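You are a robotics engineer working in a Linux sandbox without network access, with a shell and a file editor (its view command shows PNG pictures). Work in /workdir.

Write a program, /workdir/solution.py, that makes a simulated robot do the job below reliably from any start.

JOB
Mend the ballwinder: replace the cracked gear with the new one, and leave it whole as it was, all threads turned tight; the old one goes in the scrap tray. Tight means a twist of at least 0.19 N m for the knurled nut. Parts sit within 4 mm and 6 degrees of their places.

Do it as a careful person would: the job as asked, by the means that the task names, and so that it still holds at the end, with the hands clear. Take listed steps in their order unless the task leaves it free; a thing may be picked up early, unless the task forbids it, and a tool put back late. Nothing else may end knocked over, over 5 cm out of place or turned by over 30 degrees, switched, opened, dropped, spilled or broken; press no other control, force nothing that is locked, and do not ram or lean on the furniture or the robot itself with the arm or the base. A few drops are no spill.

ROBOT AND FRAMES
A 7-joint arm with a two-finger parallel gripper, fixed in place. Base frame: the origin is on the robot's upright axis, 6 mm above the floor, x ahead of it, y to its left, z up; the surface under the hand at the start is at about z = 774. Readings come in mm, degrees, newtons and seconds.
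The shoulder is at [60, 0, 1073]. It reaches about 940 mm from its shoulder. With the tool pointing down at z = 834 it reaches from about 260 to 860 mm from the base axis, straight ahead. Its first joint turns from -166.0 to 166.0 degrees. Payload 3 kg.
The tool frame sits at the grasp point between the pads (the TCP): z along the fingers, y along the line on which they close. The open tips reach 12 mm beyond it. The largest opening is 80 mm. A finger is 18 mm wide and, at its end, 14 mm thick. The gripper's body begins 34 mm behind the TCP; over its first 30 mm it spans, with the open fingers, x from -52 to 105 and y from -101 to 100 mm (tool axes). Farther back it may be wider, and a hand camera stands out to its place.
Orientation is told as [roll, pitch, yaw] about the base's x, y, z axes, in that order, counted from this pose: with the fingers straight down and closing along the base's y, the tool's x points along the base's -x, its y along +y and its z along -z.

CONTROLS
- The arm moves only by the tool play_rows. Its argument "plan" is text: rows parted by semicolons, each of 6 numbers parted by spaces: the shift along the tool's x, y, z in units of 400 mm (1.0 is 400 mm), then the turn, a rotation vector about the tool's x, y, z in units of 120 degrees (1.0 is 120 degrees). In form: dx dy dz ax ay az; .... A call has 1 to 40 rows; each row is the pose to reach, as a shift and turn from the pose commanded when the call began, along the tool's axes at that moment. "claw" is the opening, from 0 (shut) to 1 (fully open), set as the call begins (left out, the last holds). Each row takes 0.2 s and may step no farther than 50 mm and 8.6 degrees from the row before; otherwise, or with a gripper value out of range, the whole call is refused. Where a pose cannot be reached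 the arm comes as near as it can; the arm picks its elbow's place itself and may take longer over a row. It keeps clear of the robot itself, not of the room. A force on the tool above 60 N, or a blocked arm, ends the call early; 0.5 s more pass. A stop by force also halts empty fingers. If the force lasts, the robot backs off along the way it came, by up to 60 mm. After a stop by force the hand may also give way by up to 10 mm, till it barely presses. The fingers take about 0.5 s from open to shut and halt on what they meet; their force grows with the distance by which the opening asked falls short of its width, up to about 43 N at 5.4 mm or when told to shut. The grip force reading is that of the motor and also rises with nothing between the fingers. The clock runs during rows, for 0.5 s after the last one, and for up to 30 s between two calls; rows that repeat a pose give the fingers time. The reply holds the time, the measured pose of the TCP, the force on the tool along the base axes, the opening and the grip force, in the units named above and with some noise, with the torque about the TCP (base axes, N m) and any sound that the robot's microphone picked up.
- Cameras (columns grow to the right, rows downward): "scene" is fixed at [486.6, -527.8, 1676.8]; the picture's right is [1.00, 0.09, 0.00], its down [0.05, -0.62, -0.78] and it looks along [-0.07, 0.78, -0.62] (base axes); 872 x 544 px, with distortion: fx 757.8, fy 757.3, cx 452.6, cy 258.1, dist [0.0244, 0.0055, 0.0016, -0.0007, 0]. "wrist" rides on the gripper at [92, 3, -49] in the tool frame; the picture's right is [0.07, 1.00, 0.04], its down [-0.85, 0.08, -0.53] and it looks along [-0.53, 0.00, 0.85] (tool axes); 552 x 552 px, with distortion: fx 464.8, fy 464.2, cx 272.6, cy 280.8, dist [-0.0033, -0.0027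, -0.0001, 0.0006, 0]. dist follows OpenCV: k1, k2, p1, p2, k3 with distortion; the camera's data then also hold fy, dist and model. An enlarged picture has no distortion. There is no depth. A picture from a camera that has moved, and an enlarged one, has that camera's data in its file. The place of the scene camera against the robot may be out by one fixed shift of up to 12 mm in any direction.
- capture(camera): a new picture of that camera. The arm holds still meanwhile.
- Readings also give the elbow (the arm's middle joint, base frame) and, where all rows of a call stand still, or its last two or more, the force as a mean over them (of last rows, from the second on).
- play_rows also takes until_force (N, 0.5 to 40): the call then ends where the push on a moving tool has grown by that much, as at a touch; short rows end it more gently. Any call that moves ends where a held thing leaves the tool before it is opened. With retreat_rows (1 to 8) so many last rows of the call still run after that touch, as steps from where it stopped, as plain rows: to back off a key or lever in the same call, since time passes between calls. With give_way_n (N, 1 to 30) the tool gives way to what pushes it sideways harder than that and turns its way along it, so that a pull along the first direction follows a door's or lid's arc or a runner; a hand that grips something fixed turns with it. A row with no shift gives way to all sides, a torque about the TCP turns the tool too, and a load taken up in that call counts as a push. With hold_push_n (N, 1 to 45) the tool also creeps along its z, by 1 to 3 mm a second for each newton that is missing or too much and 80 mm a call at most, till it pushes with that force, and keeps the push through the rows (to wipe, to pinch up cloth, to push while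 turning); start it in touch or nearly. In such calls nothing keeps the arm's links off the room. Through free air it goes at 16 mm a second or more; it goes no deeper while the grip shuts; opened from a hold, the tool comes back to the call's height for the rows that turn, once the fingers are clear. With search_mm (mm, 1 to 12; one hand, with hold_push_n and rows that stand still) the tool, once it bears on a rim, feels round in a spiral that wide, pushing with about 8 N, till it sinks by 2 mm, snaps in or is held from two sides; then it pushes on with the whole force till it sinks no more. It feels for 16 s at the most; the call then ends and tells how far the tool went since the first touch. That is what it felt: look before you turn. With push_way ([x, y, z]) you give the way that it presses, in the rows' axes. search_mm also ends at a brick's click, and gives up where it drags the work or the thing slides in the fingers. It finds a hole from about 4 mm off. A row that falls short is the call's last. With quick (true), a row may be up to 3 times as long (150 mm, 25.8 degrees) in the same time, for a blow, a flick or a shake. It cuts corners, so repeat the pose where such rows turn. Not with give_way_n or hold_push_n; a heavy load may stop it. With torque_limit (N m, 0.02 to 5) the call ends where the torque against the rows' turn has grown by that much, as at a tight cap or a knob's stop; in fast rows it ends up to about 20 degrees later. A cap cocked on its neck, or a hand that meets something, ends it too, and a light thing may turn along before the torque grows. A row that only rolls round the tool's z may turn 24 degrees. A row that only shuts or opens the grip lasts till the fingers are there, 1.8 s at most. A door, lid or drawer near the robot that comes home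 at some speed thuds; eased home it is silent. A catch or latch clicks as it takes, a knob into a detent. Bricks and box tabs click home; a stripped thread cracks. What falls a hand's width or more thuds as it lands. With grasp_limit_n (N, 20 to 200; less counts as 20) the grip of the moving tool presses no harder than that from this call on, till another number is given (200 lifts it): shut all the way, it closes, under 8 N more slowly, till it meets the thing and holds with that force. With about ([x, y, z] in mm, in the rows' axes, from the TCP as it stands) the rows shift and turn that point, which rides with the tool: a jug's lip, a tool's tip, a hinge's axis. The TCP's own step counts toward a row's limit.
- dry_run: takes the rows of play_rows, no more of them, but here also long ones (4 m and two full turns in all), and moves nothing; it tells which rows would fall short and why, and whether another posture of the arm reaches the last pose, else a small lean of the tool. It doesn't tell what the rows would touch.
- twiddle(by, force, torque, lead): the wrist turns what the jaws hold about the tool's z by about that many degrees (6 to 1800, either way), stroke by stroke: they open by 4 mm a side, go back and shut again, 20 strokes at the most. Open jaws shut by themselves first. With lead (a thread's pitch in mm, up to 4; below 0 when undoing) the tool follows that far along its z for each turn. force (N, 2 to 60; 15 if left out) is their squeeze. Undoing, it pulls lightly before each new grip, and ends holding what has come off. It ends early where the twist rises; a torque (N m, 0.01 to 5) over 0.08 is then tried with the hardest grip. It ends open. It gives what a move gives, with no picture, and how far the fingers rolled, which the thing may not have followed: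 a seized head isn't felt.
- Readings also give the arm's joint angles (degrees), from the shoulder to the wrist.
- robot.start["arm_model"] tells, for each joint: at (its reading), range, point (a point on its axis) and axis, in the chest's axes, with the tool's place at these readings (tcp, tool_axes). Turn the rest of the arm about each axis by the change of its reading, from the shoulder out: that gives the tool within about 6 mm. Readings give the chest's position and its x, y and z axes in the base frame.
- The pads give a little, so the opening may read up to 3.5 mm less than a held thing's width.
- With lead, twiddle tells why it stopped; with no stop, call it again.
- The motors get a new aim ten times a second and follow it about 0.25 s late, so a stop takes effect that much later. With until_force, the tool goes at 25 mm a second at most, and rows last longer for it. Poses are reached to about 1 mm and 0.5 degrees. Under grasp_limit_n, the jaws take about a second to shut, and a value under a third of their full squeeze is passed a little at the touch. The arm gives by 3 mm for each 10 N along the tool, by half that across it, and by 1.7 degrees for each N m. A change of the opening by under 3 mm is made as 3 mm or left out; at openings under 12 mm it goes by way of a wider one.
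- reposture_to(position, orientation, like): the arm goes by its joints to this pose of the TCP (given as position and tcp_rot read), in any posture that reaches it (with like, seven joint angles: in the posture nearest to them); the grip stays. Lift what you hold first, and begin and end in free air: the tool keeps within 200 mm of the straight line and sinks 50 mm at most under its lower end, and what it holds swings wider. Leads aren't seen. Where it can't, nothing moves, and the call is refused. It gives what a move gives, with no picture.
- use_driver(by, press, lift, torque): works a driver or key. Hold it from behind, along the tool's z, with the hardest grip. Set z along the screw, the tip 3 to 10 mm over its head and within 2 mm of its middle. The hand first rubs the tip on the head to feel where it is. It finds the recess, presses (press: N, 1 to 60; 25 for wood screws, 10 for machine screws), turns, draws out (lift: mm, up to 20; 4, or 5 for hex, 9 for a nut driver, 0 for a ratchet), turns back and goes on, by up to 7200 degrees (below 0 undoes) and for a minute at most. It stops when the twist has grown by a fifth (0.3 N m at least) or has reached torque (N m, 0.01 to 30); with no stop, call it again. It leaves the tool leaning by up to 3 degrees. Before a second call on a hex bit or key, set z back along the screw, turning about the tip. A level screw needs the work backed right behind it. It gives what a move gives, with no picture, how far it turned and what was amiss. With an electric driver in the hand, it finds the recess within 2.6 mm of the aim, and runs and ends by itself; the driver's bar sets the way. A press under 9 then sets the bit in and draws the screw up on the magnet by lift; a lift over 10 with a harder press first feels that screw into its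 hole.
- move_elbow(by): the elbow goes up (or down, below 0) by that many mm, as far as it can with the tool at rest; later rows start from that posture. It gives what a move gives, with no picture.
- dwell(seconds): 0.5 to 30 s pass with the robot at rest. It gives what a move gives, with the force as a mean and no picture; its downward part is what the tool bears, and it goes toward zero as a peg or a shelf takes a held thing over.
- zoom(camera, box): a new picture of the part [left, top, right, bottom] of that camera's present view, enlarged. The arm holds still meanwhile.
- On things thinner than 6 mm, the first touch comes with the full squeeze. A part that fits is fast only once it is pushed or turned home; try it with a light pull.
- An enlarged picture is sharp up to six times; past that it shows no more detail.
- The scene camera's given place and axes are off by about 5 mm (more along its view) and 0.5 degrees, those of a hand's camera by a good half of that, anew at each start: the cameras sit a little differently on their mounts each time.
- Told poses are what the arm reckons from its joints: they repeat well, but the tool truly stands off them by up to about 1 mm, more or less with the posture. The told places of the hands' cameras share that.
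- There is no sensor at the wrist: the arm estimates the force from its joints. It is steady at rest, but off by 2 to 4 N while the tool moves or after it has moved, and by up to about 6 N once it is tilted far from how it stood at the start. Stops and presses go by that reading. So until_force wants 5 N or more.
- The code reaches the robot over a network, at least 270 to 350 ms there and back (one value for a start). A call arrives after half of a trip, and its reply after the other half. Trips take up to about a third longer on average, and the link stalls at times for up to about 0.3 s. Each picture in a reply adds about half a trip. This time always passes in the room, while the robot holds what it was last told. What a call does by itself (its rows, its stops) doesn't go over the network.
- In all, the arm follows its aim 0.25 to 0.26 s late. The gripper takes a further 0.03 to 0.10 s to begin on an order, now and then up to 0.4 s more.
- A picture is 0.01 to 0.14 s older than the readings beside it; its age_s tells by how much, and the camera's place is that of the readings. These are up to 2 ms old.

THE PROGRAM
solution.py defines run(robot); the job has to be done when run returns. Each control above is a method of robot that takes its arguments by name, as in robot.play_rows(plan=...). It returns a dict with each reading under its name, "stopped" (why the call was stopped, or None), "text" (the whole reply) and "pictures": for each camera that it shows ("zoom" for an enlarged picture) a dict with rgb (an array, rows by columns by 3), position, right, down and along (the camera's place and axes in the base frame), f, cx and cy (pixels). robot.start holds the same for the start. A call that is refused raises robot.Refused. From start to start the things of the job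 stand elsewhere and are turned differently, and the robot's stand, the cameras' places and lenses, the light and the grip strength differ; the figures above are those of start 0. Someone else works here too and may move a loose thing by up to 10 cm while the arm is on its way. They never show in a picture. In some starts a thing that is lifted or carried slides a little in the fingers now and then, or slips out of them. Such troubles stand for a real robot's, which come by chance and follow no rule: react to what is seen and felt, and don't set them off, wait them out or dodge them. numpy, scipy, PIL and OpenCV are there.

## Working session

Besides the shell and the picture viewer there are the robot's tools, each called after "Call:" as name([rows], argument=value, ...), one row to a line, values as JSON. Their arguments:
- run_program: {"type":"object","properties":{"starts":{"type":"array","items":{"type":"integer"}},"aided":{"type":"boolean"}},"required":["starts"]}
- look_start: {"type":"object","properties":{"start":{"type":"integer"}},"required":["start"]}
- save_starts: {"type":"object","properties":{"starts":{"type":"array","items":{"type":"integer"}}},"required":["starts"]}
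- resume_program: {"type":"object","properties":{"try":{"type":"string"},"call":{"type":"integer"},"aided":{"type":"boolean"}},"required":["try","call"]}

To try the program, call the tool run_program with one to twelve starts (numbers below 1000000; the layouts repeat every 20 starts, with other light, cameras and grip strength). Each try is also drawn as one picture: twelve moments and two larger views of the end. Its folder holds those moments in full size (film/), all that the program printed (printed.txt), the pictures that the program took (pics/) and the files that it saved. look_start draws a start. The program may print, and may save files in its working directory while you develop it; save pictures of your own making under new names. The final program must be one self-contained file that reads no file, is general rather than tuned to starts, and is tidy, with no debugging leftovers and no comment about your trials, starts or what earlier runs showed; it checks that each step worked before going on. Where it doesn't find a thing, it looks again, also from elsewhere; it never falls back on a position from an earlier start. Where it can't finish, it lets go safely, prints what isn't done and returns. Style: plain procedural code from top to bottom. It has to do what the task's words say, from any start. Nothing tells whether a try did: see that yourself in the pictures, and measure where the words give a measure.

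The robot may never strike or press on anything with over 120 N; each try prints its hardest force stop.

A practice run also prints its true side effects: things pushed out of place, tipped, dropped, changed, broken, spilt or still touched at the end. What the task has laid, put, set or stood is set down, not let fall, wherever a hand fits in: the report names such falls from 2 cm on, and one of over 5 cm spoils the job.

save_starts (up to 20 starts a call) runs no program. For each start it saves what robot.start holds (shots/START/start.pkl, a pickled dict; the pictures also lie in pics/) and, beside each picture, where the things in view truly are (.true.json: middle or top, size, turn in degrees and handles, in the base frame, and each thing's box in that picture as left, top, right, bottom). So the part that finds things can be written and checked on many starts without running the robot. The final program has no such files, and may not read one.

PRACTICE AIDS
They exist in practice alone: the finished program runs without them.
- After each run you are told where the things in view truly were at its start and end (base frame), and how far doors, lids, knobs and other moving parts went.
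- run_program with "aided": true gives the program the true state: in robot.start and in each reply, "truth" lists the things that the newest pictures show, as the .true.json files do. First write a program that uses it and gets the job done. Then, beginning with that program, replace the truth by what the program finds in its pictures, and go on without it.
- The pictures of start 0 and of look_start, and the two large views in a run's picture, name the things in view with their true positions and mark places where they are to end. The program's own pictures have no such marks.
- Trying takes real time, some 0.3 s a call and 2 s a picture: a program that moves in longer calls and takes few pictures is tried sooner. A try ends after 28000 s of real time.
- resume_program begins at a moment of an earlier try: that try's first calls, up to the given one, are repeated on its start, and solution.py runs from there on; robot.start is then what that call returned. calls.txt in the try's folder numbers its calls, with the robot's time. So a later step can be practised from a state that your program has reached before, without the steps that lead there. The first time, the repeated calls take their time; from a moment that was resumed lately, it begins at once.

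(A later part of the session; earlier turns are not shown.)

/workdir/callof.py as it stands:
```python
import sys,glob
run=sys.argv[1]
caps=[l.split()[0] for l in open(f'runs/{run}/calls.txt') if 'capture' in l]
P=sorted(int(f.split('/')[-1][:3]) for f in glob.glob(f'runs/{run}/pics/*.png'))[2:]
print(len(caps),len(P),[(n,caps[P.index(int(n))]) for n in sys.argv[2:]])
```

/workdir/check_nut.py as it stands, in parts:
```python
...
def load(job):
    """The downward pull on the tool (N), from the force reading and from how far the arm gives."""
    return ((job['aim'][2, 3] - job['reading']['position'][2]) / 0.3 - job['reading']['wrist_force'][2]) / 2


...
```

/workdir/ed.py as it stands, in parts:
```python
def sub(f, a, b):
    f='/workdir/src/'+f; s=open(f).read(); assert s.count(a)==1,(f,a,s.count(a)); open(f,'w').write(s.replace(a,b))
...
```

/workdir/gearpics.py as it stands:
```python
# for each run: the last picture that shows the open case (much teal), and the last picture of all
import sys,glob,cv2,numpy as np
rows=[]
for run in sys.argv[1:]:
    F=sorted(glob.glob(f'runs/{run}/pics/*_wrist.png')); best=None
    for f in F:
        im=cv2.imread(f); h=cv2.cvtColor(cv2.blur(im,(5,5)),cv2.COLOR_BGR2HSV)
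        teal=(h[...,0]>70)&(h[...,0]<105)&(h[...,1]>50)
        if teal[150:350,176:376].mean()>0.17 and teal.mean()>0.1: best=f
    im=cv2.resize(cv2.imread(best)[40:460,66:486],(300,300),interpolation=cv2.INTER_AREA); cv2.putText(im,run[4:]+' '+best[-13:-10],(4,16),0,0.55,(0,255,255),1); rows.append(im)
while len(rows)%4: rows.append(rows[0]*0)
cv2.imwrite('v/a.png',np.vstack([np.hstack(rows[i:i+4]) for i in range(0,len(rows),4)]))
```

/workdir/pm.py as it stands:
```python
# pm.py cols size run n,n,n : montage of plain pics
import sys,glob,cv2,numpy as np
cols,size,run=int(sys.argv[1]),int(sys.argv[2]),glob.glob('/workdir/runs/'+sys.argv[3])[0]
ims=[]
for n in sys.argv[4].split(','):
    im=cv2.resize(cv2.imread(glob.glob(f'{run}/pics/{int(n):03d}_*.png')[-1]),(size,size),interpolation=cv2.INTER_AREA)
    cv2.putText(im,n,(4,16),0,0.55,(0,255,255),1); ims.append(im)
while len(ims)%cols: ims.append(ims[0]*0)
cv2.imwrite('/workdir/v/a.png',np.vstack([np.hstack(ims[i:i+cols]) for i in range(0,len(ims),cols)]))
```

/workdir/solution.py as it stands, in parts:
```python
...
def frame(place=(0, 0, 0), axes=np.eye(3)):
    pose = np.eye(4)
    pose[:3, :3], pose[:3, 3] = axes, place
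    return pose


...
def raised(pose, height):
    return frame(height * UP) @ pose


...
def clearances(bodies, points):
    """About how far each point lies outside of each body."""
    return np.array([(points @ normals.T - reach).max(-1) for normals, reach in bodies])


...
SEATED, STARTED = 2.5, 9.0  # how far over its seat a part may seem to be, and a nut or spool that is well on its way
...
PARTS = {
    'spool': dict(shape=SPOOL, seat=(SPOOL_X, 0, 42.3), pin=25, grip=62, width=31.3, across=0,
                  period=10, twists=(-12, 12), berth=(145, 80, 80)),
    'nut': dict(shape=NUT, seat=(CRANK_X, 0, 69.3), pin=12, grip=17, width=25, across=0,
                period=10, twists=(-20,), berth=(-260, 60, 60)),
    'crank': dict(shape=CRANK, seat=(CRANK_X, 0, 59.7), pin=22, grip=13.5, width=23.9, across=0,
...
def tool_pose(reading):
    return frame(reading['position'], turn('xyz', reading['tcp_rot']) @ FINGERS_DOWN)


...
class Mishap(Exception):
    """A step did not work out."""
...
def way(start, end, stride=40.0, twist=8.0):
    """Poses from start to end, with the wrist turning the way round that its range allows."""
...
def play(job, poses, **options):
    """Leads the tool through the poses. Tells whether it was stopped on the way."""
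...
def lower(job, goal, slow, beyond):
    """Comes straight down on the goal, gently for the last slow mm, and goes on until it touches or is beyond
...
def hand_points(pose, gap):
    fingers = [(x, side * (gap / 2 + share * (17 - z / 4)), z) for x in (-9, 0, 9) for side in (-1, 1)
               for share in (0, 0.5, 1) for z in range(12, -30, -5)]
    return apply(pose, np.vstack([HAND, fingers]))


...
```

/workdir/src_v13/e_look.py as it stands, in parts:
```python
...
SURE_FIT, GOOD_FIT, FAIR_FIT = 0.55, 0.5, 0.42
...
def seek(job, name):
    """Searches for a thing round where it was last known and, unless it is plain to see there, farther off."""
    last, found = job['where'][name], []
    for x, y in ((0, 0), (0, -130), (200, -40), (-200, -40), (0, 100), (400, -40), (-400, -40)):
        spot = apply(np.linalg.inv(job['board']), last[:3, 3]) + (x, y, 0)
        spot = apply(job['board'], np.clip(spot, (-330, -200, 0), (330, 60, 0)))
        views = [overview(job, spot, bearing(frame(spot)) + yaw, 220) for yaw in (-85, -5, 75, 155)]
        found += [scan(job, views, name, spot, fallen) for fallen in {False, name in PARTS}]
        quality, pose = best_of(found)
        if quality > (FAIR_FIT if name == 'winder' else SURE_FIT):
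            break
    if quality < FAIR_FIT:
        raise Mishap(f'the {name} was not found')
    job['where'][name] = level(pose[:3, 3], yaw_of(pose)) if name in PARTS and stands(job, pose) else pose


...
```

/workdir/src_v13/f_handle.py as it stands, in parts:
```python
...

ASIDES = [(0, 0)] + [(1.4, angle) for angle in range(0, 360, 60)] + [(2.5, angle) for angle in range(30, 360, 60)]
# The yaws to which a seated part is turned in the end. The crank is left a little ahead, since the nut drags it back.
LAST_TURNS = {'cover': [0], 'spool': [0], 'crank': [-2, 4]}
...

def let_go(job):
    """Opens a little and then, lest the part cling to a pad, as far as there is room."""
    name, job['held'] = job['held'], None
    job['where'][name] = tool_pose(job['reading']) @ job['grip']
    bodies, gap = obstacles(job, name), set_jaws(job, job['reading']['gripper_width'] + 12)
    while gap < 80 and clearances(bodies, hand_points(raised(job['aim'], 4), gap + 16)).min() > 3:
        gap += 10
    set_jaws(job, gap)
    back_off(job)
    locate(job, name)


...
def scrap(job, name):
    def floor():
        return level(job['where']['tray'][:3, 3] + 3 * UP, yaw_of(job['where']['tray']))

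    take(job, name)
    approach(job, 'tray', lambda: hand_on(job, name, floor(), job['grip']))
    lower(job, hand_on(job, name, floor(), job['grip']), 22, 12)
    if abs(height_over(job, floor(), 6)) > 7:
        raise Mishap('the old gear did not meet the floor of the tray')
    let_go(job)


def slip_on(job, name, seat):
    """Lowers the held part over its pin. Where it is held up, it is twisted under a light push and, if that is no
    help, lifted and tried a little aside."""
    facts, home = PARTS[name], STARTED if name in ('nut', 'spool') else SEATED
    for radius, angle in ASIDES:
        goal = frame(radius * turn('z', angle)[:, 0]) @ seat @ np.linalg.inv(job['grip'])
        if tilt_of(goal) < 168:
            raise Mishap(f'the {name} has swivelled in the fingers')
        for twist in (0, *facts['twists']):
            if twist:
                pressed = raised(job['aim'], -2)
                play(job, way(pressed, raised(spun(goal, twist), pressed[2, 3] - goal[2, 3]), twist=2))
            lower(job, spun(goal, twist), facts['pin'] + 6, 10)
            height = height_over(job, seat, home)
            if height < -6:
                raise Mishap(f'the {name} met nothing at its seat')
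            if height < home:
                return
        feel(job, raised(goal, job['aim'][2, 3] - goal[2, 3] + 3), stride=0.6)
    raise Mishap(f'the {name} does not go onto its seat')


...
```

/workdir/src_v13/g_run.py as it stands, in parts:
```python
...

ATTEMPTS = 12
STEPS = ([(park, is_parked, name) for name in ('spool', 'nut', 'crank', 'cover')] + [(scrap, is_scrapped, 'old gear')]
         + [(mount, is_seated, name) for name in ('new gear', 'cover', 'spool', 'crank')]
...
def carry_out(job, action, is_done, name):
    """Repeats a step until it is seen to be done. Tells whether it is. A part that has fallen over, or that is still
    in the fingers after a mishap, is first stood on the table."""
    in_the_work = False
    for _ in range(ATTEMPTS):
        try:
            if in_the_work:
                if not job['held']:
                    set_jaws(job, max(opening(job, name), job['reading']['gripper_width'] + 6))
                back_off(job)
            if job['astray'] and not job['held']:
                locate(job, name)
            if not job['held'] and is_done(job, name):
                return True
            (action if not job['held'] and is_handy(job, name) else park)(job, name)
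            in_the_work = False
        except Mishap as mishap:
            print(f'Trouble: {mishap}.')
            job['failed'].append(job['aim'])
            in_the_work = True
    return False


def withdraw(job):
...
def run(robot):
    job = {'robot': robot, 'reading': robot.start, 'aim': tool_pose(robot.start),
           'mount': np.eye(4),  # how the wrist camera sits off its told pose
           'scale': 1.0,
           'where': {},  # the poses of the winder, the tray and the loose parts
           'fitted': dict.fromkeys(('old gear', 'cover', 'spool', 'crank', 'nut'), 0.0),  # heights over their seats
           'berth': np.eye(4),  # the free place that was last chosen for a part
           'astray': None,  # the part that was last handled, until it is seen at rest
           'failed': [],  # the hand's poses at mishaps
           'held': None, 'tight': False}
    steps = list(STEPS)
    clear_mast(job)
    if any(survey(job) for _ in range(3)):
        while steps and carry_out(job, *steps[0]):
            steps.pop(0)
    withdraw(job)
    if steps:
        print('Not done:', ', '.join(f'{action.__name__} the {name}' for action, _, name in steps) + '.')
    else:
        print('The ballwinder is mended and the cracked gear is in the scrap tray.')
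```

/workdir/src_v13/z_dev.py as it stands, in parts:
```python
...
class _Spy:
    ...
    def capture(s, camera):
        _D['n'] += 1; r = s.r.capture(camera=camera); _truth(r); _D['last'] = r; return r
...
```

View /workdir/v/a.png

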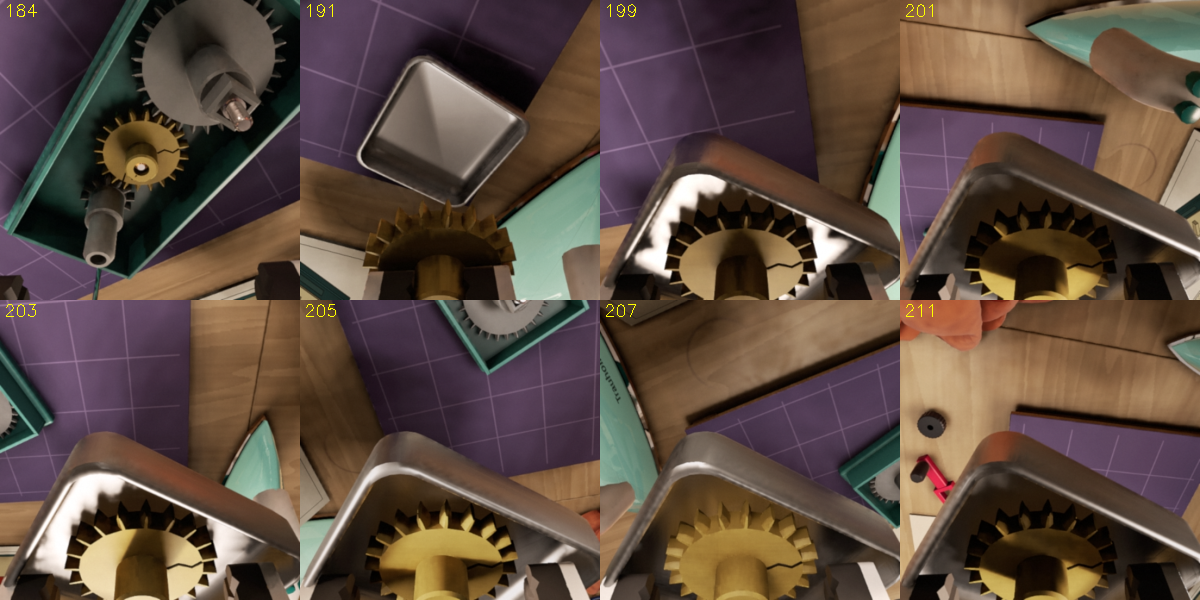

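```bash
cd /workdir && python3 pm.py 4 280 075_start749831 151,159,266,273,275,278,397,402,411,415,464,534 && cp v/a.png v/b.png && python3 pm.py 4 280 074_start120463 224,234 && cp v/a.png v/c.png && python3 pm.py 2 280 075_start749831 226,236 && python3 -c "
import cv2,numpy as np
c=cv2.imread('v/c.png'); c[:,560:]=cv2.imread('v/a.png')
cv2.imwrite('v/a.png',np.vstack([cv2.imread('v/b.png'),c]))"; python3 callof.py 075_start749831 266 273 275 278 397 402 411 415; python3 - <<'E'
import json
for r,n in (('074_start749811',191),('074_start749811',199)):
    print(json.load(open(f'/workdir/runs/{r}/pics/{n}_wrist.json')))
E
```

```text
136 136 [('266', '229'), ('273', '235'), ('275', '237'), ('278', '240'), ('397', '351'), ('402', '356'), ('411', '365'), ('415', '368')]
{'position': [549.7, 24.6, 977.1], 'right': [-0.4085, 0.9125, 0.0228], 'down': [0.7744, 0.3332, 0.5378], 'along': [0.4832, 0.2374, -0.8427], 'f': 548.2, 'cx': 272.6, 'cy': 277.5, 'fy': 546.2, 'dist': [-0.0328, 0.0216, 0.0009, -0.0005, 0], 'model': 'radial', 'age_s': 0.04}
{'position': [544.1, 77.0, 967.8], 'right': [0.1944, 0.9807, 0.0242], 'down': [0.8241, -0.1767, 0.5382], 'along': [0.532, -0.0846, -0.8425], 'f': 548.2, 'cx': 272.6, 'cy': 277.5, 'fy': 546.2, 'dist': [-0.0328, 0.0216, 0.0009, -0.0005, 0], 'model': 'radial', 'age_s': 0.027}
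```

View /workdir/v/a.png

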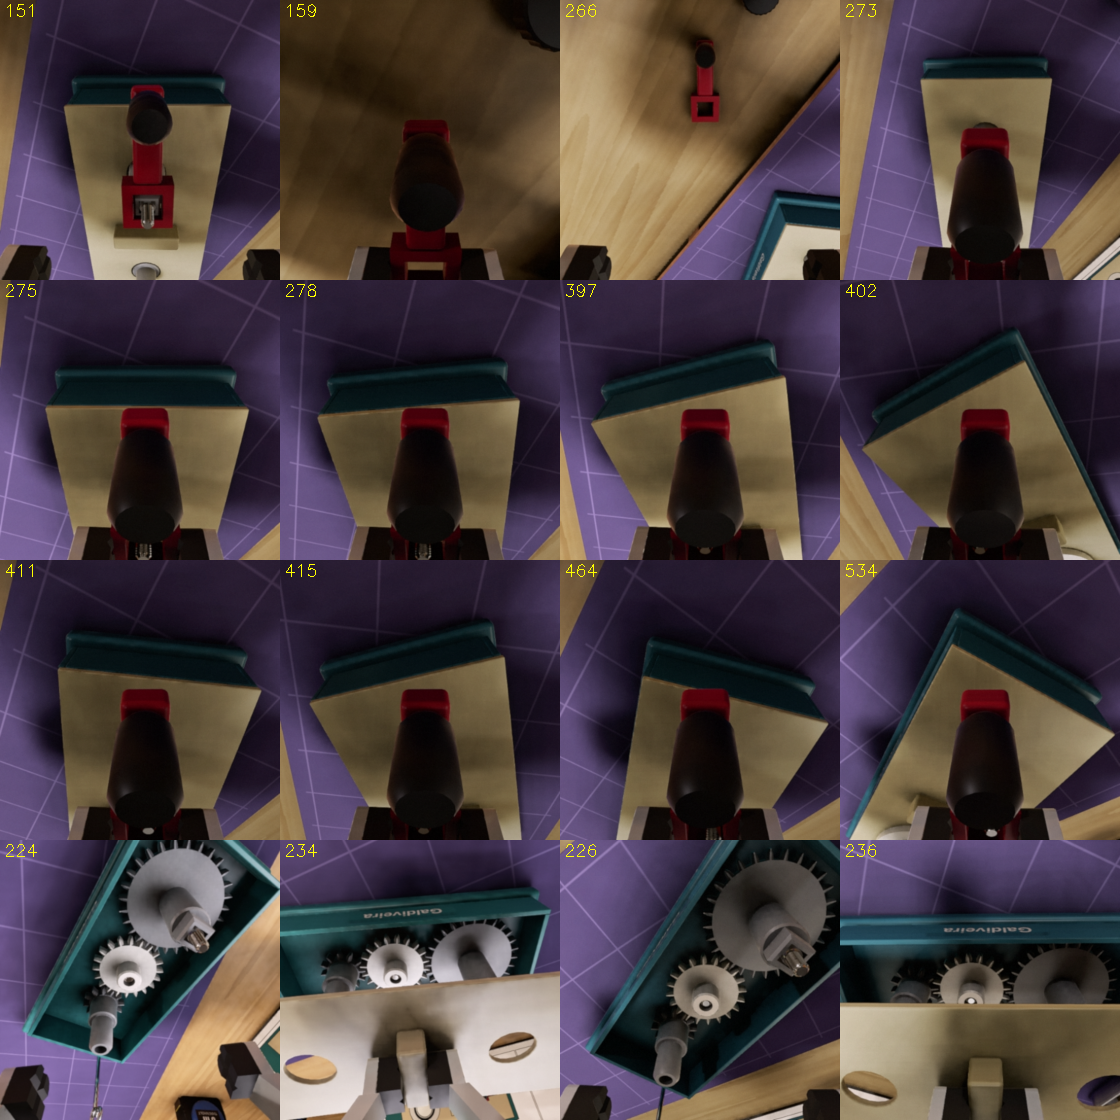

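```bash
cd /workdir && python3 - <<'E'
from ed import *
sub('f_handle.py','''def let_go(job):
    """Opens a little and then, lest the part cling to a pad, as far as there is room."""''','''def let_go(job, walled_in=False):
    """Opens a little and then, lest the part cling to a pad, as far as there is room, though not between walls."""''')
sub('f_handle.py','''    while gap < 80 and clearances(bodies, hand_points(raised(job['aim'], 4), gap + 16)).min() > 3:''','''    while not walled_in and gap < 80 and clearances(bodies, hand_points(raised(job['aim'], 4), gap + 16)).min() > 3:''')
sub('f_handle.py','''        raise Mishap('the old gear did not meet the floor of the tray')
    let_go(job)''','''        raise Mishap('the old gear did not meet the floor of the tray')
    let_go(job, walled_in=True)''')
sub('e_look.py','''    if quality < FAIR_FIT:
        raise Mishap(f'the {name} was not found')
''','''    job['misses'] = job['misses'] + 1 if quality < FAIR_FIT else 0
    if job['misses']:
        raise Mishap(f'the {name} was not found')
''')
sub('g_run.py','ATTEMPTS = 12\n','ATTEMPTS, SEARCHES = 12, 3\n')
sub('g_run.py','''            in_the_work = True
    return False''','''            in_the_work = True
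            if job['misses'] >= SEARCHES:
                break
    return False''')
sub('g_run.py',"""           'held': None, 'tight': False}""","""           'misses': 0,  # searches in a row that found nothing
           'held': None, 'tight': False}""")
E
python3 build.py && awk 'length>120' solution.py; cp solution.py final_v14.py
echo "jaw widths at release in the tray:"; for r in runs/06[589]_*; do [ -f $r/log.txt ] && grep -B8 -m1 ">> locate old gear" $r/log.txt | grep "'claw'" | sed 's/.* w \([0-9.]*\) .*/\1/' | tr '\n' ' '; echo -n "| "; done; echo
cat >> solution.py <<'E'

def run(robot):
    r = robot.capture(camera='wrist')
    s = robot.start
    print(s.get('position'), s.get('tcp_rot'), s.get('wrist_force'), s.get('gripper_width'), s['text'][-300:])
    for t in r['truth'] + robot.capture(camera='scene')['truth']:
        if t['name'] in ('crank', 'large gear', 'gear cover', 'ballwinder base', 'scrap tray'): print({k: v for k, v in t.items() if k != 'box'})
E
```

```text
jaw widths at release in the tray:
| 27.8 27.8 | 28.6 28.6 | 27.8 27.8 | 28.5 28.5 | 27.4 27.4 | | 28.6 28.6 | 28.4 28.4 | 27.6 27.6 | 28.4 28.4 | 
```

Call:
resume_program(try="075_start749831", call=236, aided=true)

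```text
start 749831: the program ran to its end; ended at 529 s after 2 calls; force stops 0; side effects: ww crank is still touched; picture: runs/076_start749831/film.png
truly, at the start (base frame, mm): 
truly, at the end (base frame, mm): ballwinder base middle [577.0, -145.0, 845.0], turned -66.0 degrees; large gear middle [553.0, -89.0, 847.0], turned -66.0 degrees; gear cover middle [573.0, -134.0, 851.0], turned -67.0 degrees; winding spool middle [592.0, -179.0, 887.0], turned -65.0 degrees; crank middle [544.0, -68.0, 891.0], turned 114.0 degrees; cracked gear middle [630.0, 61.0, 819.0], turned -3.0 degrees; scrap top [627.0, 61.0, 808.0], turned -99.0 degrees; purple project board middle [575.0, -184.0, 792.0], turned -89.0 degrees; scrap tray middle [627.0, 61.0, 814.0], turned -99.0 degrees; ballwinder leaflet middle [883.0, -104.0, 913.0], turned -91.0 degrees; iron heat dial middle [747.0, 188.0, 860.0], turned to 0.0 degrees (shut 0.0, open 270.0); iron middle [732.0, 188.0, 856.0], turned -1.0 degrees
truly, parts that move: iron heat dial turns from 0 (shut) to 270 (open) degrees: 0 at the start, 0 to 0 on the way, 0 at the end; starch bottle trigger turns from 0 (shut) to 20 (open) degrees: -0 at the start, -0 to -0 on the way, -0 at the end
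[552.6, -89.1, 887.8] [0.2, -0.5, -66.0] [-1.9, -1.9, 2.3] 24.3 allow a turn about the tool's z of: [70.0, -270.0]
chest position: [-0.1, 0.0, 1072.9]
chest axes: [[1.0, 0.0, 0.0], [0.0, 1.0, 0.0], [0.0, 0.0, 1.0]]
stopped in row 24: the force on the tool changed by as much as was asked; the commanded pose now lies on the row's line, as far along as the tool got
{'name': 'ballwinder base', 'centre': [577.0, -145.0, 845.0], 'size': [220.0, 94.0, 83.0], 'yaw': -66.0, 'tilt': 0, 'foot_top_z': [804.0, 886.0]}
{'name': 'large gear', 'centre': [553.0, -89.0, 847.0], 'size': [72.0, 72.0, 55.0], 'yaw': -66.0, 'tilt': 0, 'foot_top_z': [820.0, 874.0]}
{'name': 'gear cover', 'centre': [573.0, -134.0, 851.0], 'size': [184.0, 86.0, 16.0], 'yaw': -67.0, 'tilt': 0, 'foot_top_z': [843.0, 859.0]}
{'name': 'crank', 'centre': [544.0, -68.0, 891.0], 'size': [71.0, 25.0, 36.0], 'yaw': 114.0, 'tilt': 0, 'foot_top_z': [873.0, 909.0]}
{'name': 'scrap tray', 'centre': [627.0, 61.0, 814.0], 'size': [80.0, 80.0, 20.0], 'yaw': -99.0, 'tilt': 0, 'foot_top_z': [804.0, 824.0]}
{'name': 'ballwinder base', 'centre': [577.0, -145.0, 845.0], 'size': [220.0, 94.0, 83.0], 'yaw': -66.0, 'tilt': 0, 'foot_top_z': [804.0, 886.0]}
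{'name': 'large gear', 'centre': [553.0, -89.0, 847.0], 'size': [72.0, 72.0, 55.0], 'yaw': -66.0, 'tilt': 0, 'foot_top_z': [820.0, 874.0]}
{'name': 'gear cover', 'centre': [573.0, -134.0, 851.0], 'size': [184.0, 86.0, 16.0], 'yaw': -67.0, 'tilt': 0, 'foot_top_z': [843.0, 859.0]}
{'name': 'crank', 'centre': [544.0, -68.0, 891.0], 'size': [71.0, 25.0, 36.0], 'yaw': 114.0, 'tilt': 0, 'foot_top_z': [873.0, 909.0]}
{'name': 'scrap tray', 'centre': [627.0, 61.0, 814.0], 'size': [80.0, 80.0, 20.0], 'yaw': -99.0, 'tilt': 0, 'foot_top_z': [804.0, 824.0]}
```

```bash
cd /workdir && cp solution.py probe.py && cp final_v14.py solution.py
```

```text
(no output)
```

```bash
cd /workdir && cp final_v14.py solution.py && cat >> solution.py <<'E'

def run(robot):
    job = dict(robot=robot, reading=robot.start, aim=tool_pose(robot.start), held=None)
    top = job['aim']; goal = raised(top, -8.5)
    pts = sorted(itertools.product(np.arange(-1.5, 1.6, 0.5), repeat=2), key=lambda p: np.hypot(*p))
    out = {}
    for x, y in pts:
        g = frame((x, y, 0)) @ goal
        play(job, way(job['aim'], raised(job['aim'], top[2, 3] + 3 - job['aim'][2, 3]), 3))
        h = lower(job, g, 28, 3); out[x, y] = h
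        print((float(x), float(y)), round(h, 1), end='; ')
    print()
    for y in np.arange(1.5, -1.6, -0.5): print(y, ' '.join('%5.1f' % out[x, y] for x in np.arange(-1.5, 1.6, 0.5)))
E
```

```text
(no output)
```

Call:
resume_program(try="075_start749831", call=236, aided=true)

```text
start 749831: the program ran to its end; ended at 720 s after 98 calls; force stops 0; side effects: ww crank is still touched; picture: runs/077_start749831/film.png
truly, at the start (base frame, mm): 
truly, at the end (base frame, mm): ballwinder base middle [577.0, -145.0, 845.0], turned -66.0 degrees; large gear middle [553.0, -89.0, 847.0], turned -66.0 degrees; gear cover middle [573.0, -134.0, 851.0], turned -67.0 degrees; winding spool middle [592.0, -180.0, 887.0], turned -65.0 degrees; crank middle [545.0, -66.0, 892.0], turned 114.0 degrees; cracked gear middle [630.0, 61.0, 819.0], turned -3.0 degrees; scrap top [627.0, 61.0, 808.0], turned -99.0 degrees; purple project board middle [575.0, -185.0, 792.0], turned -89.0 degrees; scrap tray middle [627.0, 61.0, 814.0], turned -99.0 degrees; ballwinder leaflet middle [883.0, -104.0, 913.0], turned -91.0 degrees; iron heat dial middle [747.0, 188.0, 860.0], turned to 0.0 degrees (shut 0.0, open 270.0); iron middle [732.0, 188.0, 856.0], turned -1.0 degrees
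truly, parts that move: iron heat dial turns from 0 (shut) to 270 (open) degrees: 0 at the start, 0 to 0 on the way, 0 at the end
(0.0, 0.0) 8.1; (-0.5, 0.0) 0.0; (0.0, -0.5) 8.3; (0.0, 0.5) 8.7; (0.5, 0.0) 8.5; (-0.5, -0.5) -0.1; (-0.5, 0.5) -3.0; (0.5, -0.5) 8.7; (0.5, 0.5) 0.0; (-1.0, 0.0) 0.1; (0.0, -1.0) 8.6; (0.0, 1.0) -0.1; (1.0, 0.0) 8.9; (-1.0, -0.5) -0.1; (-1.0, 0.5) -0.1; (-0.5, -1.0) -0.2; (-0.5, 1.0) -0.1; (0.5, -1.0) 9.8; (0.5, 1.0) -0.1; (1.0, -0.5) 9.5; (1.0, 0.5) 8.5; (-1.0, -1.0) -0.1; (-1.0, 1.0) -0.1; (1.0, -1.0) 9.4; (1.0, 1.0) 8.5; (-1.5, 0.0) -0.1; (0.0, -1.5) 9.5; (0.0, 1.5) -0.2; (1.5, 0.0) 9.6; (-1.5, -0.5) 0.0; (-1.5, 0.5) -0.1; (-0.5, -1.5) 9.6; (-0.5, 1.5) -0.2; (0.5, -1.5) 9.6; (0.5, 1.5) -0.1; (1.5, -0.5) 8.9; (1.5, 0.5) 8.5; (-1.5, -1.0) 9.3; (-1.5, 1.0) 9.3; (-1.0, -1.5) -3.0; (-1.0, 1.5) 9.4; (1.0, -1.5) 9.5; (1.0, 1.5) -0.1; (1.5, -1.0) 8.7; (1.5, 1.0) 9.6; (-1.5, -1.5) 9.4; (-1.5, 1.5) 9.5; (1.5, -1.5) 8.8; (1.5, 1.5) 9.6; 
1.5   9.5   9.4  -0.2  -0.2  -0.1  -0.1   9.6
1.0   9.3  -0.1  -0.1  -0.1  -0.1   8.5   9.6
0.5  -0.1  -0.1  -3.0   8.7   0.0   8.5   8.5
0.0  -0.1   0.1   0.0   8.1   8.5   8.9   9.6
-0.5   0.0  -0.1  -0.1   8.3   8.7   9.5   8.9
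-1.0   9.3  -0.1  -0.2   8.6   9.8   9.4   8.7
-1.5   9.4  -3.0   9.6   9.5   9.6   9.5   8.8
```

```bash
cd /workdir && cp final_v14.py solution.py
```

```text
(no output)
```

```bash
cd /workdir && python3 - <<'E'
from ed import *
sub('f_handle.py','''    help, lifted and tried a little aside."""
    facts, home = PARTS[name], STARTED if name in ('nut', 'spool') else SEATED
    for radius, angle in ASIDES:
''','''    help, lifted and tried a little aside. The crank is first tried aside, since a twist may drag its shaft along."""
    facts, home = PARTS[name], STARTED if name in ('nut', 'spool') else SEATED
    untwisted = [(aside, ()) for aside in NEAR_ASIDES if name == 'crank']
    for (radius, angle), twists in untwisted + [(aside, facts['twists']) for aside in NEAR_ASIDES + FAR_ASIDES]:
''')
sub('f_handle.py',"for twist in (0, *facts['twists']):","for twist in (0, *twists):")
sub('f_handle.py','''ASIDES = [(0, 0)] + [(1.4, angle) for angle in range(0, 360, 60)] + [(2.5, angle) for angle in range(30, 360, 60)]
''','''NEAR_ASIDES = [(0, 0)] + [(1.4, angle) for angle in range(0, 360, 60)]
FAR_ASIDES = [(2.5, angle) for angle in range(30, 360, 60)]
''')
E
python3 build.py && awk 'length>120' solution.py; python3 -c "import solution" && cp solution.py final_v15.py && cp -r src src_v15 && diff final_v13.py solution.py; md5sum solution.py
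```

```text
1077c1077,1078
<     if quality < FAIR_FIT:
---
>     job['misses'] = job['misses'] + 1 if quality < FAIR_FIT else 0
>     if job['misses']:
1253c1254,1255
< ASIDES = [(0, 0)] + [(1.4, angle) for angle in range(0, 360, 60)] + [(2.5, angle) for angle in range(30, 360, 60)]
---
> NEAR_ASIDES = [(0, 0)] + [(1.4, angle) for angle in range(0, 360, 60)]
> FAR_ASIDES = [(2.5, angle) for angle in range(30, 360, 60)]
1308,1309c1310,1311
< def let_go(job):
<     """Opens a little and then, lest the part cling to a pad, as far as there is room."""
---
> def let_go(job, walled_in=False):
>     """Opens a little and then, lest the part cling to a pad, as far as there is room, though not between walls."""
1313c1315
<     while gap < 80 and clearances(bodies, hand_points(raised(job['aim'], 4), gap + 16)).min() > 3:
---
>     while not walled_in and gap < 80 and clearances(bodies, hand_points(raised(job['aim'], 4), gap + 16)).min() > 3:
1366c1368
<     let_go(job)
---
>     let_go(job, walled_in=True)
1371c1373
<     help, lifted and tried a little aside."""
---
>     help, lifted and tried a little aside. The crank is first tried aside, since a twist may drag its shaft along."""
1373c1375,1376
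<     for radius, angle in ASIDES:
---
>     untwisted = [(aside, ()) for aside in NEAR_ASIDES if name == 'crank']
>     for (radius, angle), twists in untwisted + [(aside, facts['twists']) for aside in NEAR_ASIDES + FAR_ASIDES]:
1377c1380
<         for twist in (0, *facts['twists']):
---
>         for twist in (0, *twists):
1446c1449
< ATTEMPTS = 12
---
> ATTEMPTS, SEARCHES = 12, 3
1471a1475,1476
>             if job['misses'] >= SEARCHES:
>                 break
1498a1504
>            'misses': 0,  # searches in a row that found nothing
1077d1f7eaa45670a19df5e3938fea8d  solution.py
```

Call:
run_program(starts=[749811,749831,40011,40112,40214,40315,40417,40518])

```text
start 749811: the program ran to its end; ended at 937 s after 396 calls; force stops 0; side effects: none; picture: runs/078_start749811/film.png
truly, at the start (base frame, mm): ballwinder base middle [577.0, -146.0, 845.0], turned -67.0 degrees; large gear middle [553.0, -89.0, 847.0], turned -67.0 degrees; new gear middle [497.0, -358.0, 815.0], turned 24.0 degrees; gear cover middle [572.0, -134.0, 851.0], turned -67.0 degrees; winding spool middle [592.0, -179.0, 887.0], turned -67.0 degrees; crank middle [543.0, -68.0, 882.0], turned 113.0 degrees; knurled nut middle [553.0, -89.0, 883.0], turned -67.0 degrees; scrap top [627.0, 61.0, 808.0], turned -99.0 degrees; scrap tray middle [627.0, 61.0, 814.0], turned -99.0 degrees; small orange t-shirt middle [403.0, 254.0, 813.0], its own corners (two of the hem, then the upper outer ends) [[407.0, 175.0, 782.0], [399.0, 247.0, 782.0], [502.0, 302.0, 782.0], [325.0, 200.0, 782.0]], the middle of its top edge [426.0, 338.0, 786.0], 20% lying open; iron heat dial middle [747.0, 188.0, 860.0], turned to 0.0 degrees (shut 0.0, open 270.0); purple project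 board middle [575.0, -184.0, 792.0], turned -89.0 degrees; iron middle [732.0, 188.0, 856.0], turned -1.0 degrees
truly, at the end (base frame, mm): ballwinder base middle [577.0, -143.0, 845.0], turned -67.0 degrees; large gear middle [553.0, -87.0, 847.0], turned -65.0 degrees; gear cover middle [573.0, -131.0, 851.0], turned -67.0 degrees; winding spool middle [592.0, -177.0, 887.0], turned -68.0 degrees; crank middle [543.0, -66.0, 882.0], turned 115.0 degrees; knurled nut middle [553.0, -86.0, 883.0], turned -56.0 degrees; cracked gear middle [629.0, 61.0, 819.0], turned -8.0 degrees; scrap top [627.0, 61.0, 808.0], turned -99.0 degrees; purple project board middle [576.0, -184.0, 792.0], turned -89.0 degrees; scrap tray middle [627.0, 61.0, 814.0], turned -99.0 degrees; ballwinder leaflet middle [883.0, -104.0, 913.0], turned -91.0 degrees; iron heat dial middle [747.0, 188.0, 860.0], turned to 0.0 degrees (shut 0.0, open 270.0); iron middle [732.0, 188.0, 856.0], turned -1.0 degrees
truly, parts that move: iron heat dial turns from 0 (shut) to 270 (open) degrees: 0 at the start, 0 to 0 on the way, 0 at the end; starch bottle trigger turns from 0 (shut) to 20 (open) degrees: -0 at the start, -0 to -0 on the way, -0 at the end
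Trouble: the fingers did not close on the cover.
The nut is tightened with about 0.43 N m.
The ballwinder is mended and the cracked gear is in the scrap tray.

start 749831: the program ran to its end; ended at 924 s after 377 calls; force stops 0; side effects: none; picture: runs/078_start749831/film.png
truly, at the start (base frame, mm): 
truly, at the end (base frame, mm): ballwinder base middle [578.0, -144.0, 845.0], turned -67.0 degrees; large gear middle [553.0, -88.0, 847.0], turned -63.0 degrees; gear cover middle [573.0, -134.0, 851.0], turned -66.0 degrees; winding spool middle [593.0, -178.0, 887.0], turned -65.0 degrees; crank middle [543.0, -68.0, 882.0], turned 117.0 degrees; knurled nut middle [553.0, -87.0, 883.0], turned -36.0 degrees; cracked gear middle [627.0, 61.0, 819.0], turned -45.0 degrees; scrap top [627.0, 61.0, 808.0], turned -99.0 degrees; purple project board middle [576.0, -184.0, 792.0], turned -89.0 degrees; scrap tray middle [627.0, 61.0, 814.0], turned -99.0 degrees; ballwinder leaflet middle [883.0, -104.0, 913.0], turned -91.0 degrees; iron heat dial middle [747.0, 188.0, 860.0], turned to 0.0 degrees (shut 0.0, open 270.0); iron middle [732.0, 188.0, 856.0], turned -1.0 degrees
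truly, parts that move: iron heat dial turns from 0 (shut) to 270 (open) degrees: 0 at the start, 0 to 0 on the way, 0 at the end; starch bottle trigger turns from 0 (shut) to 20 (open) degrees: -0 at the start, -0 to -0 on the way, -0 at the end
The nut is tightened with about 0.42 N m.
The ballwinder is mended and the cracked gear is in the scrap tray.

start 40011: the program ran to its end; ended at 1060 s after 432 calls; force stops 0; side effects: none; picture: runs/078_start40011/film.png
truly, at the start (base frame, mm): ballwinder base middle [577.0, -145.0, 845.0], turned -67.0 degrees; large gear middle [553.0, -89.0, 847.0], turned -67.0 degrees; new gear middle [497.0, -358.0, 815.0], turned 24.0 degrees; gear cover middle [572.0, -134.0, 851.0], turned -67.0 degrees; winding spool middle [592.0, -179.0, 887.0], turned -67.0 degrees; crank middle [543.0, -68.0, 882.0], turned 113.0 degrees; knurled nut middle [553.0, -89.0, 883.0], turned -67.0 degrees; scrap top [627.0, 61.0, 808.0], turned -99.0 degrees; small orange t-shirt middle [403.0, 254.0, 813.0], its own corners (two of the hem, then the upper outer ends) [[407.0, 175.0, 782.0], [399.0, 247.0, 782.0], [502.0, 302.0, 782.0], [325.0, 200.0, 782.0]], the middle of its top edge [426.0, 338.0, 786.0], 20% lying open; scrap tray middle [627.0, 61.0, 814.0], turned -99.0 degrees; button blank middle [436.0, 429.0, 784.0], turned -88.0 degrees; iron heat dial middle [747.0, 188.0, 860.0], turned to 0.0 degrees (shut 0.0, open 270.0); coat button middle [578.0, 393.0, 788.0], turned -79.0 degrees
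truly, at the end (base frame, mm): ballwinder base middle [578.0, -142.0, 845.0], turned -66.0 degrees; large gear middle [553.0, -87.0, 847.0], turned -66.0 degrees; gear cover middle [574.0, -131.0, 851.0], turned -66.0 degrees; winding spool middle [593.0, -176.0, 887.0], turned -66.0 degrees; crank middle [545.0, -65.0, 882.0], turned 110.0 degrees; knurled nut middle [553.0, -86.0, 883.0], turned -8.0 degrees; cracked gear middle [629.0, 61.0, 819.0], turned -47.0 degrees; scrap top [628.0, 61.0, 808.0], turned -99.0 degrees; purple project board middle [576.0, -184.0, 792.0], turned -89.0 degrees; scrap tray middle [628.0, 61.0, 814.0], turned -99.0 degrees; ballwinder leaflet middle [883.0, -104.0, 913.0], turned -91.0 degrees; iron middle [732.0, 188.0, 856.0], turned -1.0 degrees
truly, parts that move: iron heat dial turns from 0 (shut) to 270 (open) degrees: 0 at the start, 0 to 0 on the way, 0 at the end; starch bottle trigger turns from 0 (shut) to 20 (open) degrees: -0 at the start, -0 to -0 on the way, -0 at the end
The nut is tightened with about 0.22 N m.
The ballwinder is mended and the cracked gear is in the scrap tray.

start 40112: the program ran to its end; ended at 941 s after 405 calls; force stops 0; side effects: none; picture: runs/078_start40112/film.png
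truly, at the start (base frame, mm): ballwinder base middle [240.0, 583.0, 838.0], turned 1.0 degrees; large gear middle [178.0, 583.0, 840.0], turned 1.0 degrees; new gear middle [412.0, 539.0, 807.0], turned -138.0 degrees; gear cover middle [228.0, 583.0, 844.0], turned 1.0 degrees; winding spool middle [278.0, 584.0, 880.0], turned 1.0 degrees; crank middle [155.0, 582.0, 876.0], turned -179.0 degrees; knurled nut middle [178.0, 583.0, 876.0], turned 1.0 degrees; scrap top [24.0, 637.0, 801.0], turned -2.0 degrees
truly, at the end (base frame, mm): ballwinder base middle [239.0, 584.0, 838.0], turned 1.0 degrees; large gear middle [178.0, 584.0, 840.0], turned -1.0 degrees; gear cover middle [227.0, 584.0, 844.0], turned 1.0 degrees; winding spool middle [277.0, 585.0, 880.0], turned -2.0 degrees; crank middle [155.0, 584.0, 876.0], turned 179.0 degrees; knurled nut middle [177.0, 584.0, 876.0], turned 81.0 degrees; cracked gear middle [24.0, 638.0, 811.0], turned 15.0 degrees; scrap top [24.0, 637.0, 801.0], turned -2.0 degrees; purple project board middle [263.0, 595.0, 784.0], turned 2.0 degrees; scrap tray middle [24.0, 637.0, 807.0], turned -2.0 degrees; starch bottle trigger middle [347.0, 880.0, 952.0], turned to -0.0 degrees (shut 0.0, open 20.0); ballwinder leaflet middle [128.0, 893.0, 905.0], turned 2.0 degrees; iron heat dial middle [-156.0, 742.0, 851.0], turned to 0.0 degrees (shut 0.0, open 270.0); starch bottle middle [371.0, 899.0, 884.0], turned 38.0 degrees
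truly, parts that move: starch bottle trigger turns from 0 (shut) to 20 (open) degrees: -0 at the start, -0 to -0 on the way, -0 at the end; iron heat dial turns from 0 (shut) to 270 (open) degrees: 0 at the start, 0 to 0 on the way, 0 at the end; presser foot lever turns from 0 (shut) to 50 (open) degrees: 48 at the start, 48 to 48 on the way, 48 at the end
The nut is tightened with about 0.50 N m.
The ballwinder is mended and the cracked gear is in the scrap tray.

start 40214: the program ran to its end; ended at 1086 s after 462 calls; force stops 0; side effects: none; picture: runs/078_start40214/film.png
truly, at the start (base frame, mm): ballwinder base middle [535.0, 310.0, 854.0], turned -49.0 degrees; large gear middle [496.0, 355.0, 855.0], turned -49.0 degrees; new gear middle [645.0, 143.0, 824.0], turned 35.0 degrees; gear cover middle [528.0, 319.0, 859.0], turned -49.0 degrees; winding spool middle [559.0, 283.0, 894.0], turned -49.0 degrees; crank middle [481.0, 371.0, 890.0], turned 131.0 degrees; knurled nut middle [496.0, 355.0, 890.0], turned -49.0 degrees; scrap top [452.0, 525.0, 818.0], turned 78.0 degrees; purple project board middle [579.0, 321.0, 801.0], turned -44.0 degrees; spare bobbin middle [852.0, 16.0, 795.0], turned -59.0 degrees; spare bobbin middle [859.0, 111.0, 795.0], turned -94.0 degrees
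truly, at the end (base frame, mm): ballwinder base middle [536.0, 311.0, 854.0], turned -47.0 degrees; large gear middle [495.0, 355.0, 855.0], turned -46.0 degrees; gear cover middle [528.0, 320.0, 859.0], turned -48.0 degrees; winding spool middle [560.0, 285.0, 894.0], turned -48.0 degrees; crank middle [480.0, 370.0, 890.0], turned 134.0 degrees; knurled nut middle [495.0, 355.0, 890.0], turned 128.0 degrees; cracked gear middle [459.0, 530.0, 828.0], turned -7.0 degrees; scrap top [457.0, 529.0, 818.0], turned 78.0 degrees; purple project board middle [583.0, 326.0, 801.0], turned -45.0 degrees; scrap tray middle [457.0, 529.0, 824.0], turned 78.0 degrees; ballwinder leaflet middle [710.0, 638.0, 921.0], turned -47.0 degrees; tape measure middle [862.0, 313.0, 820.0], turned -117.0 degrees
truly, parts that move: iron heat dial turns from 0 (shut) to 270 (open) degrees: 0 at the start, 0 to 0 on the way, 0 at the end; starch bottle trigger turns from 0 (shut) to 20 (open) degrees: -0 at the start, -0 to -0 on the way, -0 at the end; bobbin winder start key slides from 0 (shut) to 2 (open) mm: -0 at the start, -0 to -0 on the way, -0 at the end; presser foot lever turns from 0 (shut) to 50 (open) degrees: 48 at the start, 48 to 48 on the way, 48 at the end
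Trouble: the nut slipped out of the fingers.
The nut is tightened with about 0.34 N m.
The ballwinder is mended and the cracked gear is in the scrap tray.

start 40315: the program ran to its end; ended at 940 s after 414 calls; force stops 0; side effects: none; picture: runs/078_start40315/film.png
truly, at the start (base frame, mm): ballwinder base middle [266.0, 619.0, 848.0], turned -4.0 degrees; large gear middle [203.0, 623.0, 850.0], turned -4.0 degrees; new gear middle [459.0, 507.0, 817.0], turned 55.0 degrees; gear cover middle [253.0, 620.0, 854.0], turned -4.0 degrees; winding spool middle [303.0, 617.0, 891.0], turned -4.0 degrees; crank middle [180.0, 625.0, 887.0], turned 176.0 degrees; knurled nut middle [203.0, 623.0, 887.0], turned -4.0 degrees; scrap top [73.0, 624.0, 810.0], turned 66.0 degrees; purple project board middle [301.0, 577.0, 794.0], turned 0.0 degrees
truly, at the end (base frame, mm): ballwinder base middle [264.0, 619.0, 848.0], turned -4.0 degrees; large gear middle [202.0, 624.0, 850.0], turned -2.0 degrees; gear cover middle [253.0, 621.0, 854.0], turned -4.0 degrees; winding spool middle [303.0, 618.0, 891.0], turned -5.0 degrees; crank middle [179.0, 624.0, 887.0], turned 178.0 degrees; knurled nut middle [202.0, 624.0, 887.0], turned 66.0 degrees; cracked gear middle [74.0, 624.0, 821.0], turned 67.0 degrees; scrap top [74.0, 625.0, 810.0], turned 66.0 degrees; scrap tray middle [74.0, 625.0, 817.0], turned 66.0 degrees; purple project board middle [301.0, 578.0, 794.0], turned 0.0 degrees; ballwinder leaflet middle [162.0, 873.0, 914.0], turned -1.0 degrees; iron heat dial middle [-130.0, 737.0, 861.0], turned to 0.0 degrees (shut 0.0, open 270.0); tape measure middle [486.0, 776.0, 816.0], turned -37.0 degrees; starch bottle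 middle [454.0, 892.0, 894.0], turned 49.0 degrees; iron middle [-130.0, 722.0, 857.0], turned 89.0 degrees
truly, parts that move: starch bottle trigger turns from 0 (shut) to 20 (open) degrees: -0 at the start, -0 to -0 on the way, -0 at the end; iron heat dial turns from 0 (shut) to 270 (open) degrees: 0 at the start, 0 to 0 on the way, 0 at the end; presser foot lever turns from 0 (shut) to 50 (open) degrees: 48 at the start, 48 to 48 on the way, 48 at the end; bobbin winder start key slides from 0 (shut) to 2 (open) mm: -0 at the start, -0 to -0 on the way, -0 at the end
The nut is tightened with about 0.29 N m.
The ballwinder is mended and the cracked gear is in the scrap tray.

start 40417: the program ran to its end; ended at 1074 s after 477 calls; force stops 0; side effects: none; picture: runs/078_start40417/film.png
truly, at the start (base frame, mm): ballwinder base middle [566.0, -26.0, 835.0], turned -88.0 degrees; large gear middle [564.0, 34.0, 836.0], turned -88.0 degrees; new gear middle [566.0, -228.0, 805.0], turned 3.0 degrees; gear cover middle [566.0, -14.0, 840.0], turned -88.0 degrees; winding spool middle [567.0, -62.0, 875.0], turned -88.0 degrees; crank middle [564.0, 57.0, 871.0], turned 92.0 degrees; knurled nut middle [564.0, 34.0, 872.0], turned -88.0 degrees; scrap top [643.0, 178.0, 799.0], turned 28.0 degrees; purple project board middle [603.0, -57.0, 783.0], turned -88.0 degrees
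truly, at the end (base frame, mm): ballwinder base middle [567.0, -24.0, 835.0], turned -87.0 degrees; large gear middle [563.0, 35.0, 836.0], turned -85.0 degrees; gear cover middle [567.0, -12.0, 840.0], turned -86.0 degrees; winding spool middle [570.0, -60.0, 875.0], turned -86.0 degrees; crank middle [561.0, 57.0, 871.0], turned 95.0 degrees; knurled nut middle [563.0, 36.0, 872.0], turned -69.0 degrees; cracked gear middle [649.0, 180.0, 809.0], turned -62.0 degrees; scrap top [649.0, 180.0, 799.0], turned 28.0 degrees; purple project board middle [607.0, -55.0, 783.0], turned -89.0 degrees; scrap tray middle [649.0, 180.0, 805.0], turned 28.0 degrees; ballwinder leaflet middle [910.0, 60.0, 904.0], turned -87.0 degrees; iron heat dial middle [757.0, 343.0, 850.0], turned to 0.0 degrees (shut 0.0, open 270.0); starch bottle trigger middle [922.0, -180.0, 951.0], turned to -0.0 degrees (shut 0.0, open 20.0); iron middle [742.0, 342.0, 847.0], turned 3.0 degrees
truly, parts that move: iron heat dial turns from 0 (shut) to 270 (open) degrees: 0 at the start, 0 to 0 on the way, 0 at the end; starch bottle trigger turns from 0 (shut) to 20 (open) degrees: -0 at the start, -0 to -0 on the way, -0 at the end; presser foot lever turns from 0 (shut) to 50 (open) degrees: 48 at the start, 48 to 48 on the way, 48 at the end; bobbin winder start key slides from 0 (shut) to 2 (open) mm: -0 at the start, -0 to -0 on the way, -0 at the end
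The nut is tightened with about 0.34 N m.
The ballwinder is mended and the cracked gear is in the scrap tray.

start 40518: the program ran to its end; ended at 950 s after 423 calls; force stops 0; side effects: none; picture: runs/078_start40518/film.png
truly, at the start (base frame, mm): ballwinder base middle [572.0, -105.0, 838.0], turned -79.0 degrees; large gear middle [561.0, -45.0, 839.0], turned -79.0 degrees; new gear middle [510.0, -293.0, 807.0], turned 141.0 degrees; gear cover middle [570.0, -93.0, 843.0], turned -79.0 degrees; winding spool middle [580.0, -141.0, 879.0], turned -79.0 degrees; crank middle [556.0, -23.0, 875.0], turned 101.0 degrees; knurled nut middle [561.0, -45.0, 875.0], turned -79.0 degrees; scrap top [627.0, 117.0, 800.0], turned 171.0 degrees; purple project board middle [576.0, -124.0, 784.0], turned -89.0 degrees; scrap tray middle [627.0, 117.0, 806.0], turned 171.0 degrees
truly, at the end (base frame, mm): ballwinder base middle [574.0, -105.0, 838.0], turned -79.0 degrees; large gear middle [562.0, -45.0, 839.0], turned -78.0 degrees; gear cover middle [572.0, -93.0, 843.0], turned -79.0 degrees; winding spool middle [581.0, -140.0, 879.0], turned -79.0 degrees; crank middle [557.0, -23.0, 875.0], turned 102.0 degrees; knurled nut middle [562.0, -45.0, 875.0], turned -54.0 degrees; cracked gear middle [629.0, 117.0, 811.0], turned -9.0 degrees; scrap top [629.0, 117.0, 800.0], turned 171.0 degrees; purple project board middle [578.0, -124.0, 784.0], turned -89.0 degrees; scrap tray middle [629.0, 117.0, 806.0], turned 171.0 degrees; ballwinder leaflet middle [868.0, 17.0, 904.0], turned -89.0 degrees; starch bottle trigger middle [932.0, -243.0, 952.0], turned to -0.0 degrees (shut 0.0, open 20.0); tape measure middle [771.0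, -326.0, 805.0], turned -178.0 degrees; iron heat dial middle [721.0, 303.0, 851.0], turned to 0.0 degrees (shut 0.0, open 270.0)
truly, parts that move: iron heat dial turns from 0 (shut) to 270 (open) degrees: 0 at the start, 0 to 0 on the way, 0 at the end; starch bottle trigger turns from 0 (shut) to 20 (open) degrees: -0 at the start, -0 to -0 on the way, -0 at the end; bobbin winder start key slides from 0 (shut) to 2 (open) mm: -0 at the start, -0 to -0 on the way, -0 at the end; bobbin winder spindle turns from 0 (shut) to 360 (open) degrees: -0 at the start, -0 to -0 on the way, -0 at the end
The nut is tightened with about 0.38 N m.
The ballwinder is mended and the cracked gear is in the scrap tray.
```

```bash
cd /workdir && python3 gearpics.py $(ls runs | grep ^078_); tail -1 runs/078_start40011/calls.txt; cp final_v15.py solution.py && sed -n '/^def run(robot):$/,$p' check_nut.py | awk '/^def run\(robot\):$/{n++} n==2' | sed 's/for stroke in (.*):/for stroke in (0.01, -2, -2, -3, -3, -4, -4):/' | (echo; cat) >> solution.py && tail -20 solution.py | head -4
```

```text
432 1060.2 s play_rows
    else:
        print('The ballwinder is mended and the cracked gear is in the scrap tray.')

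def run(robot):
```

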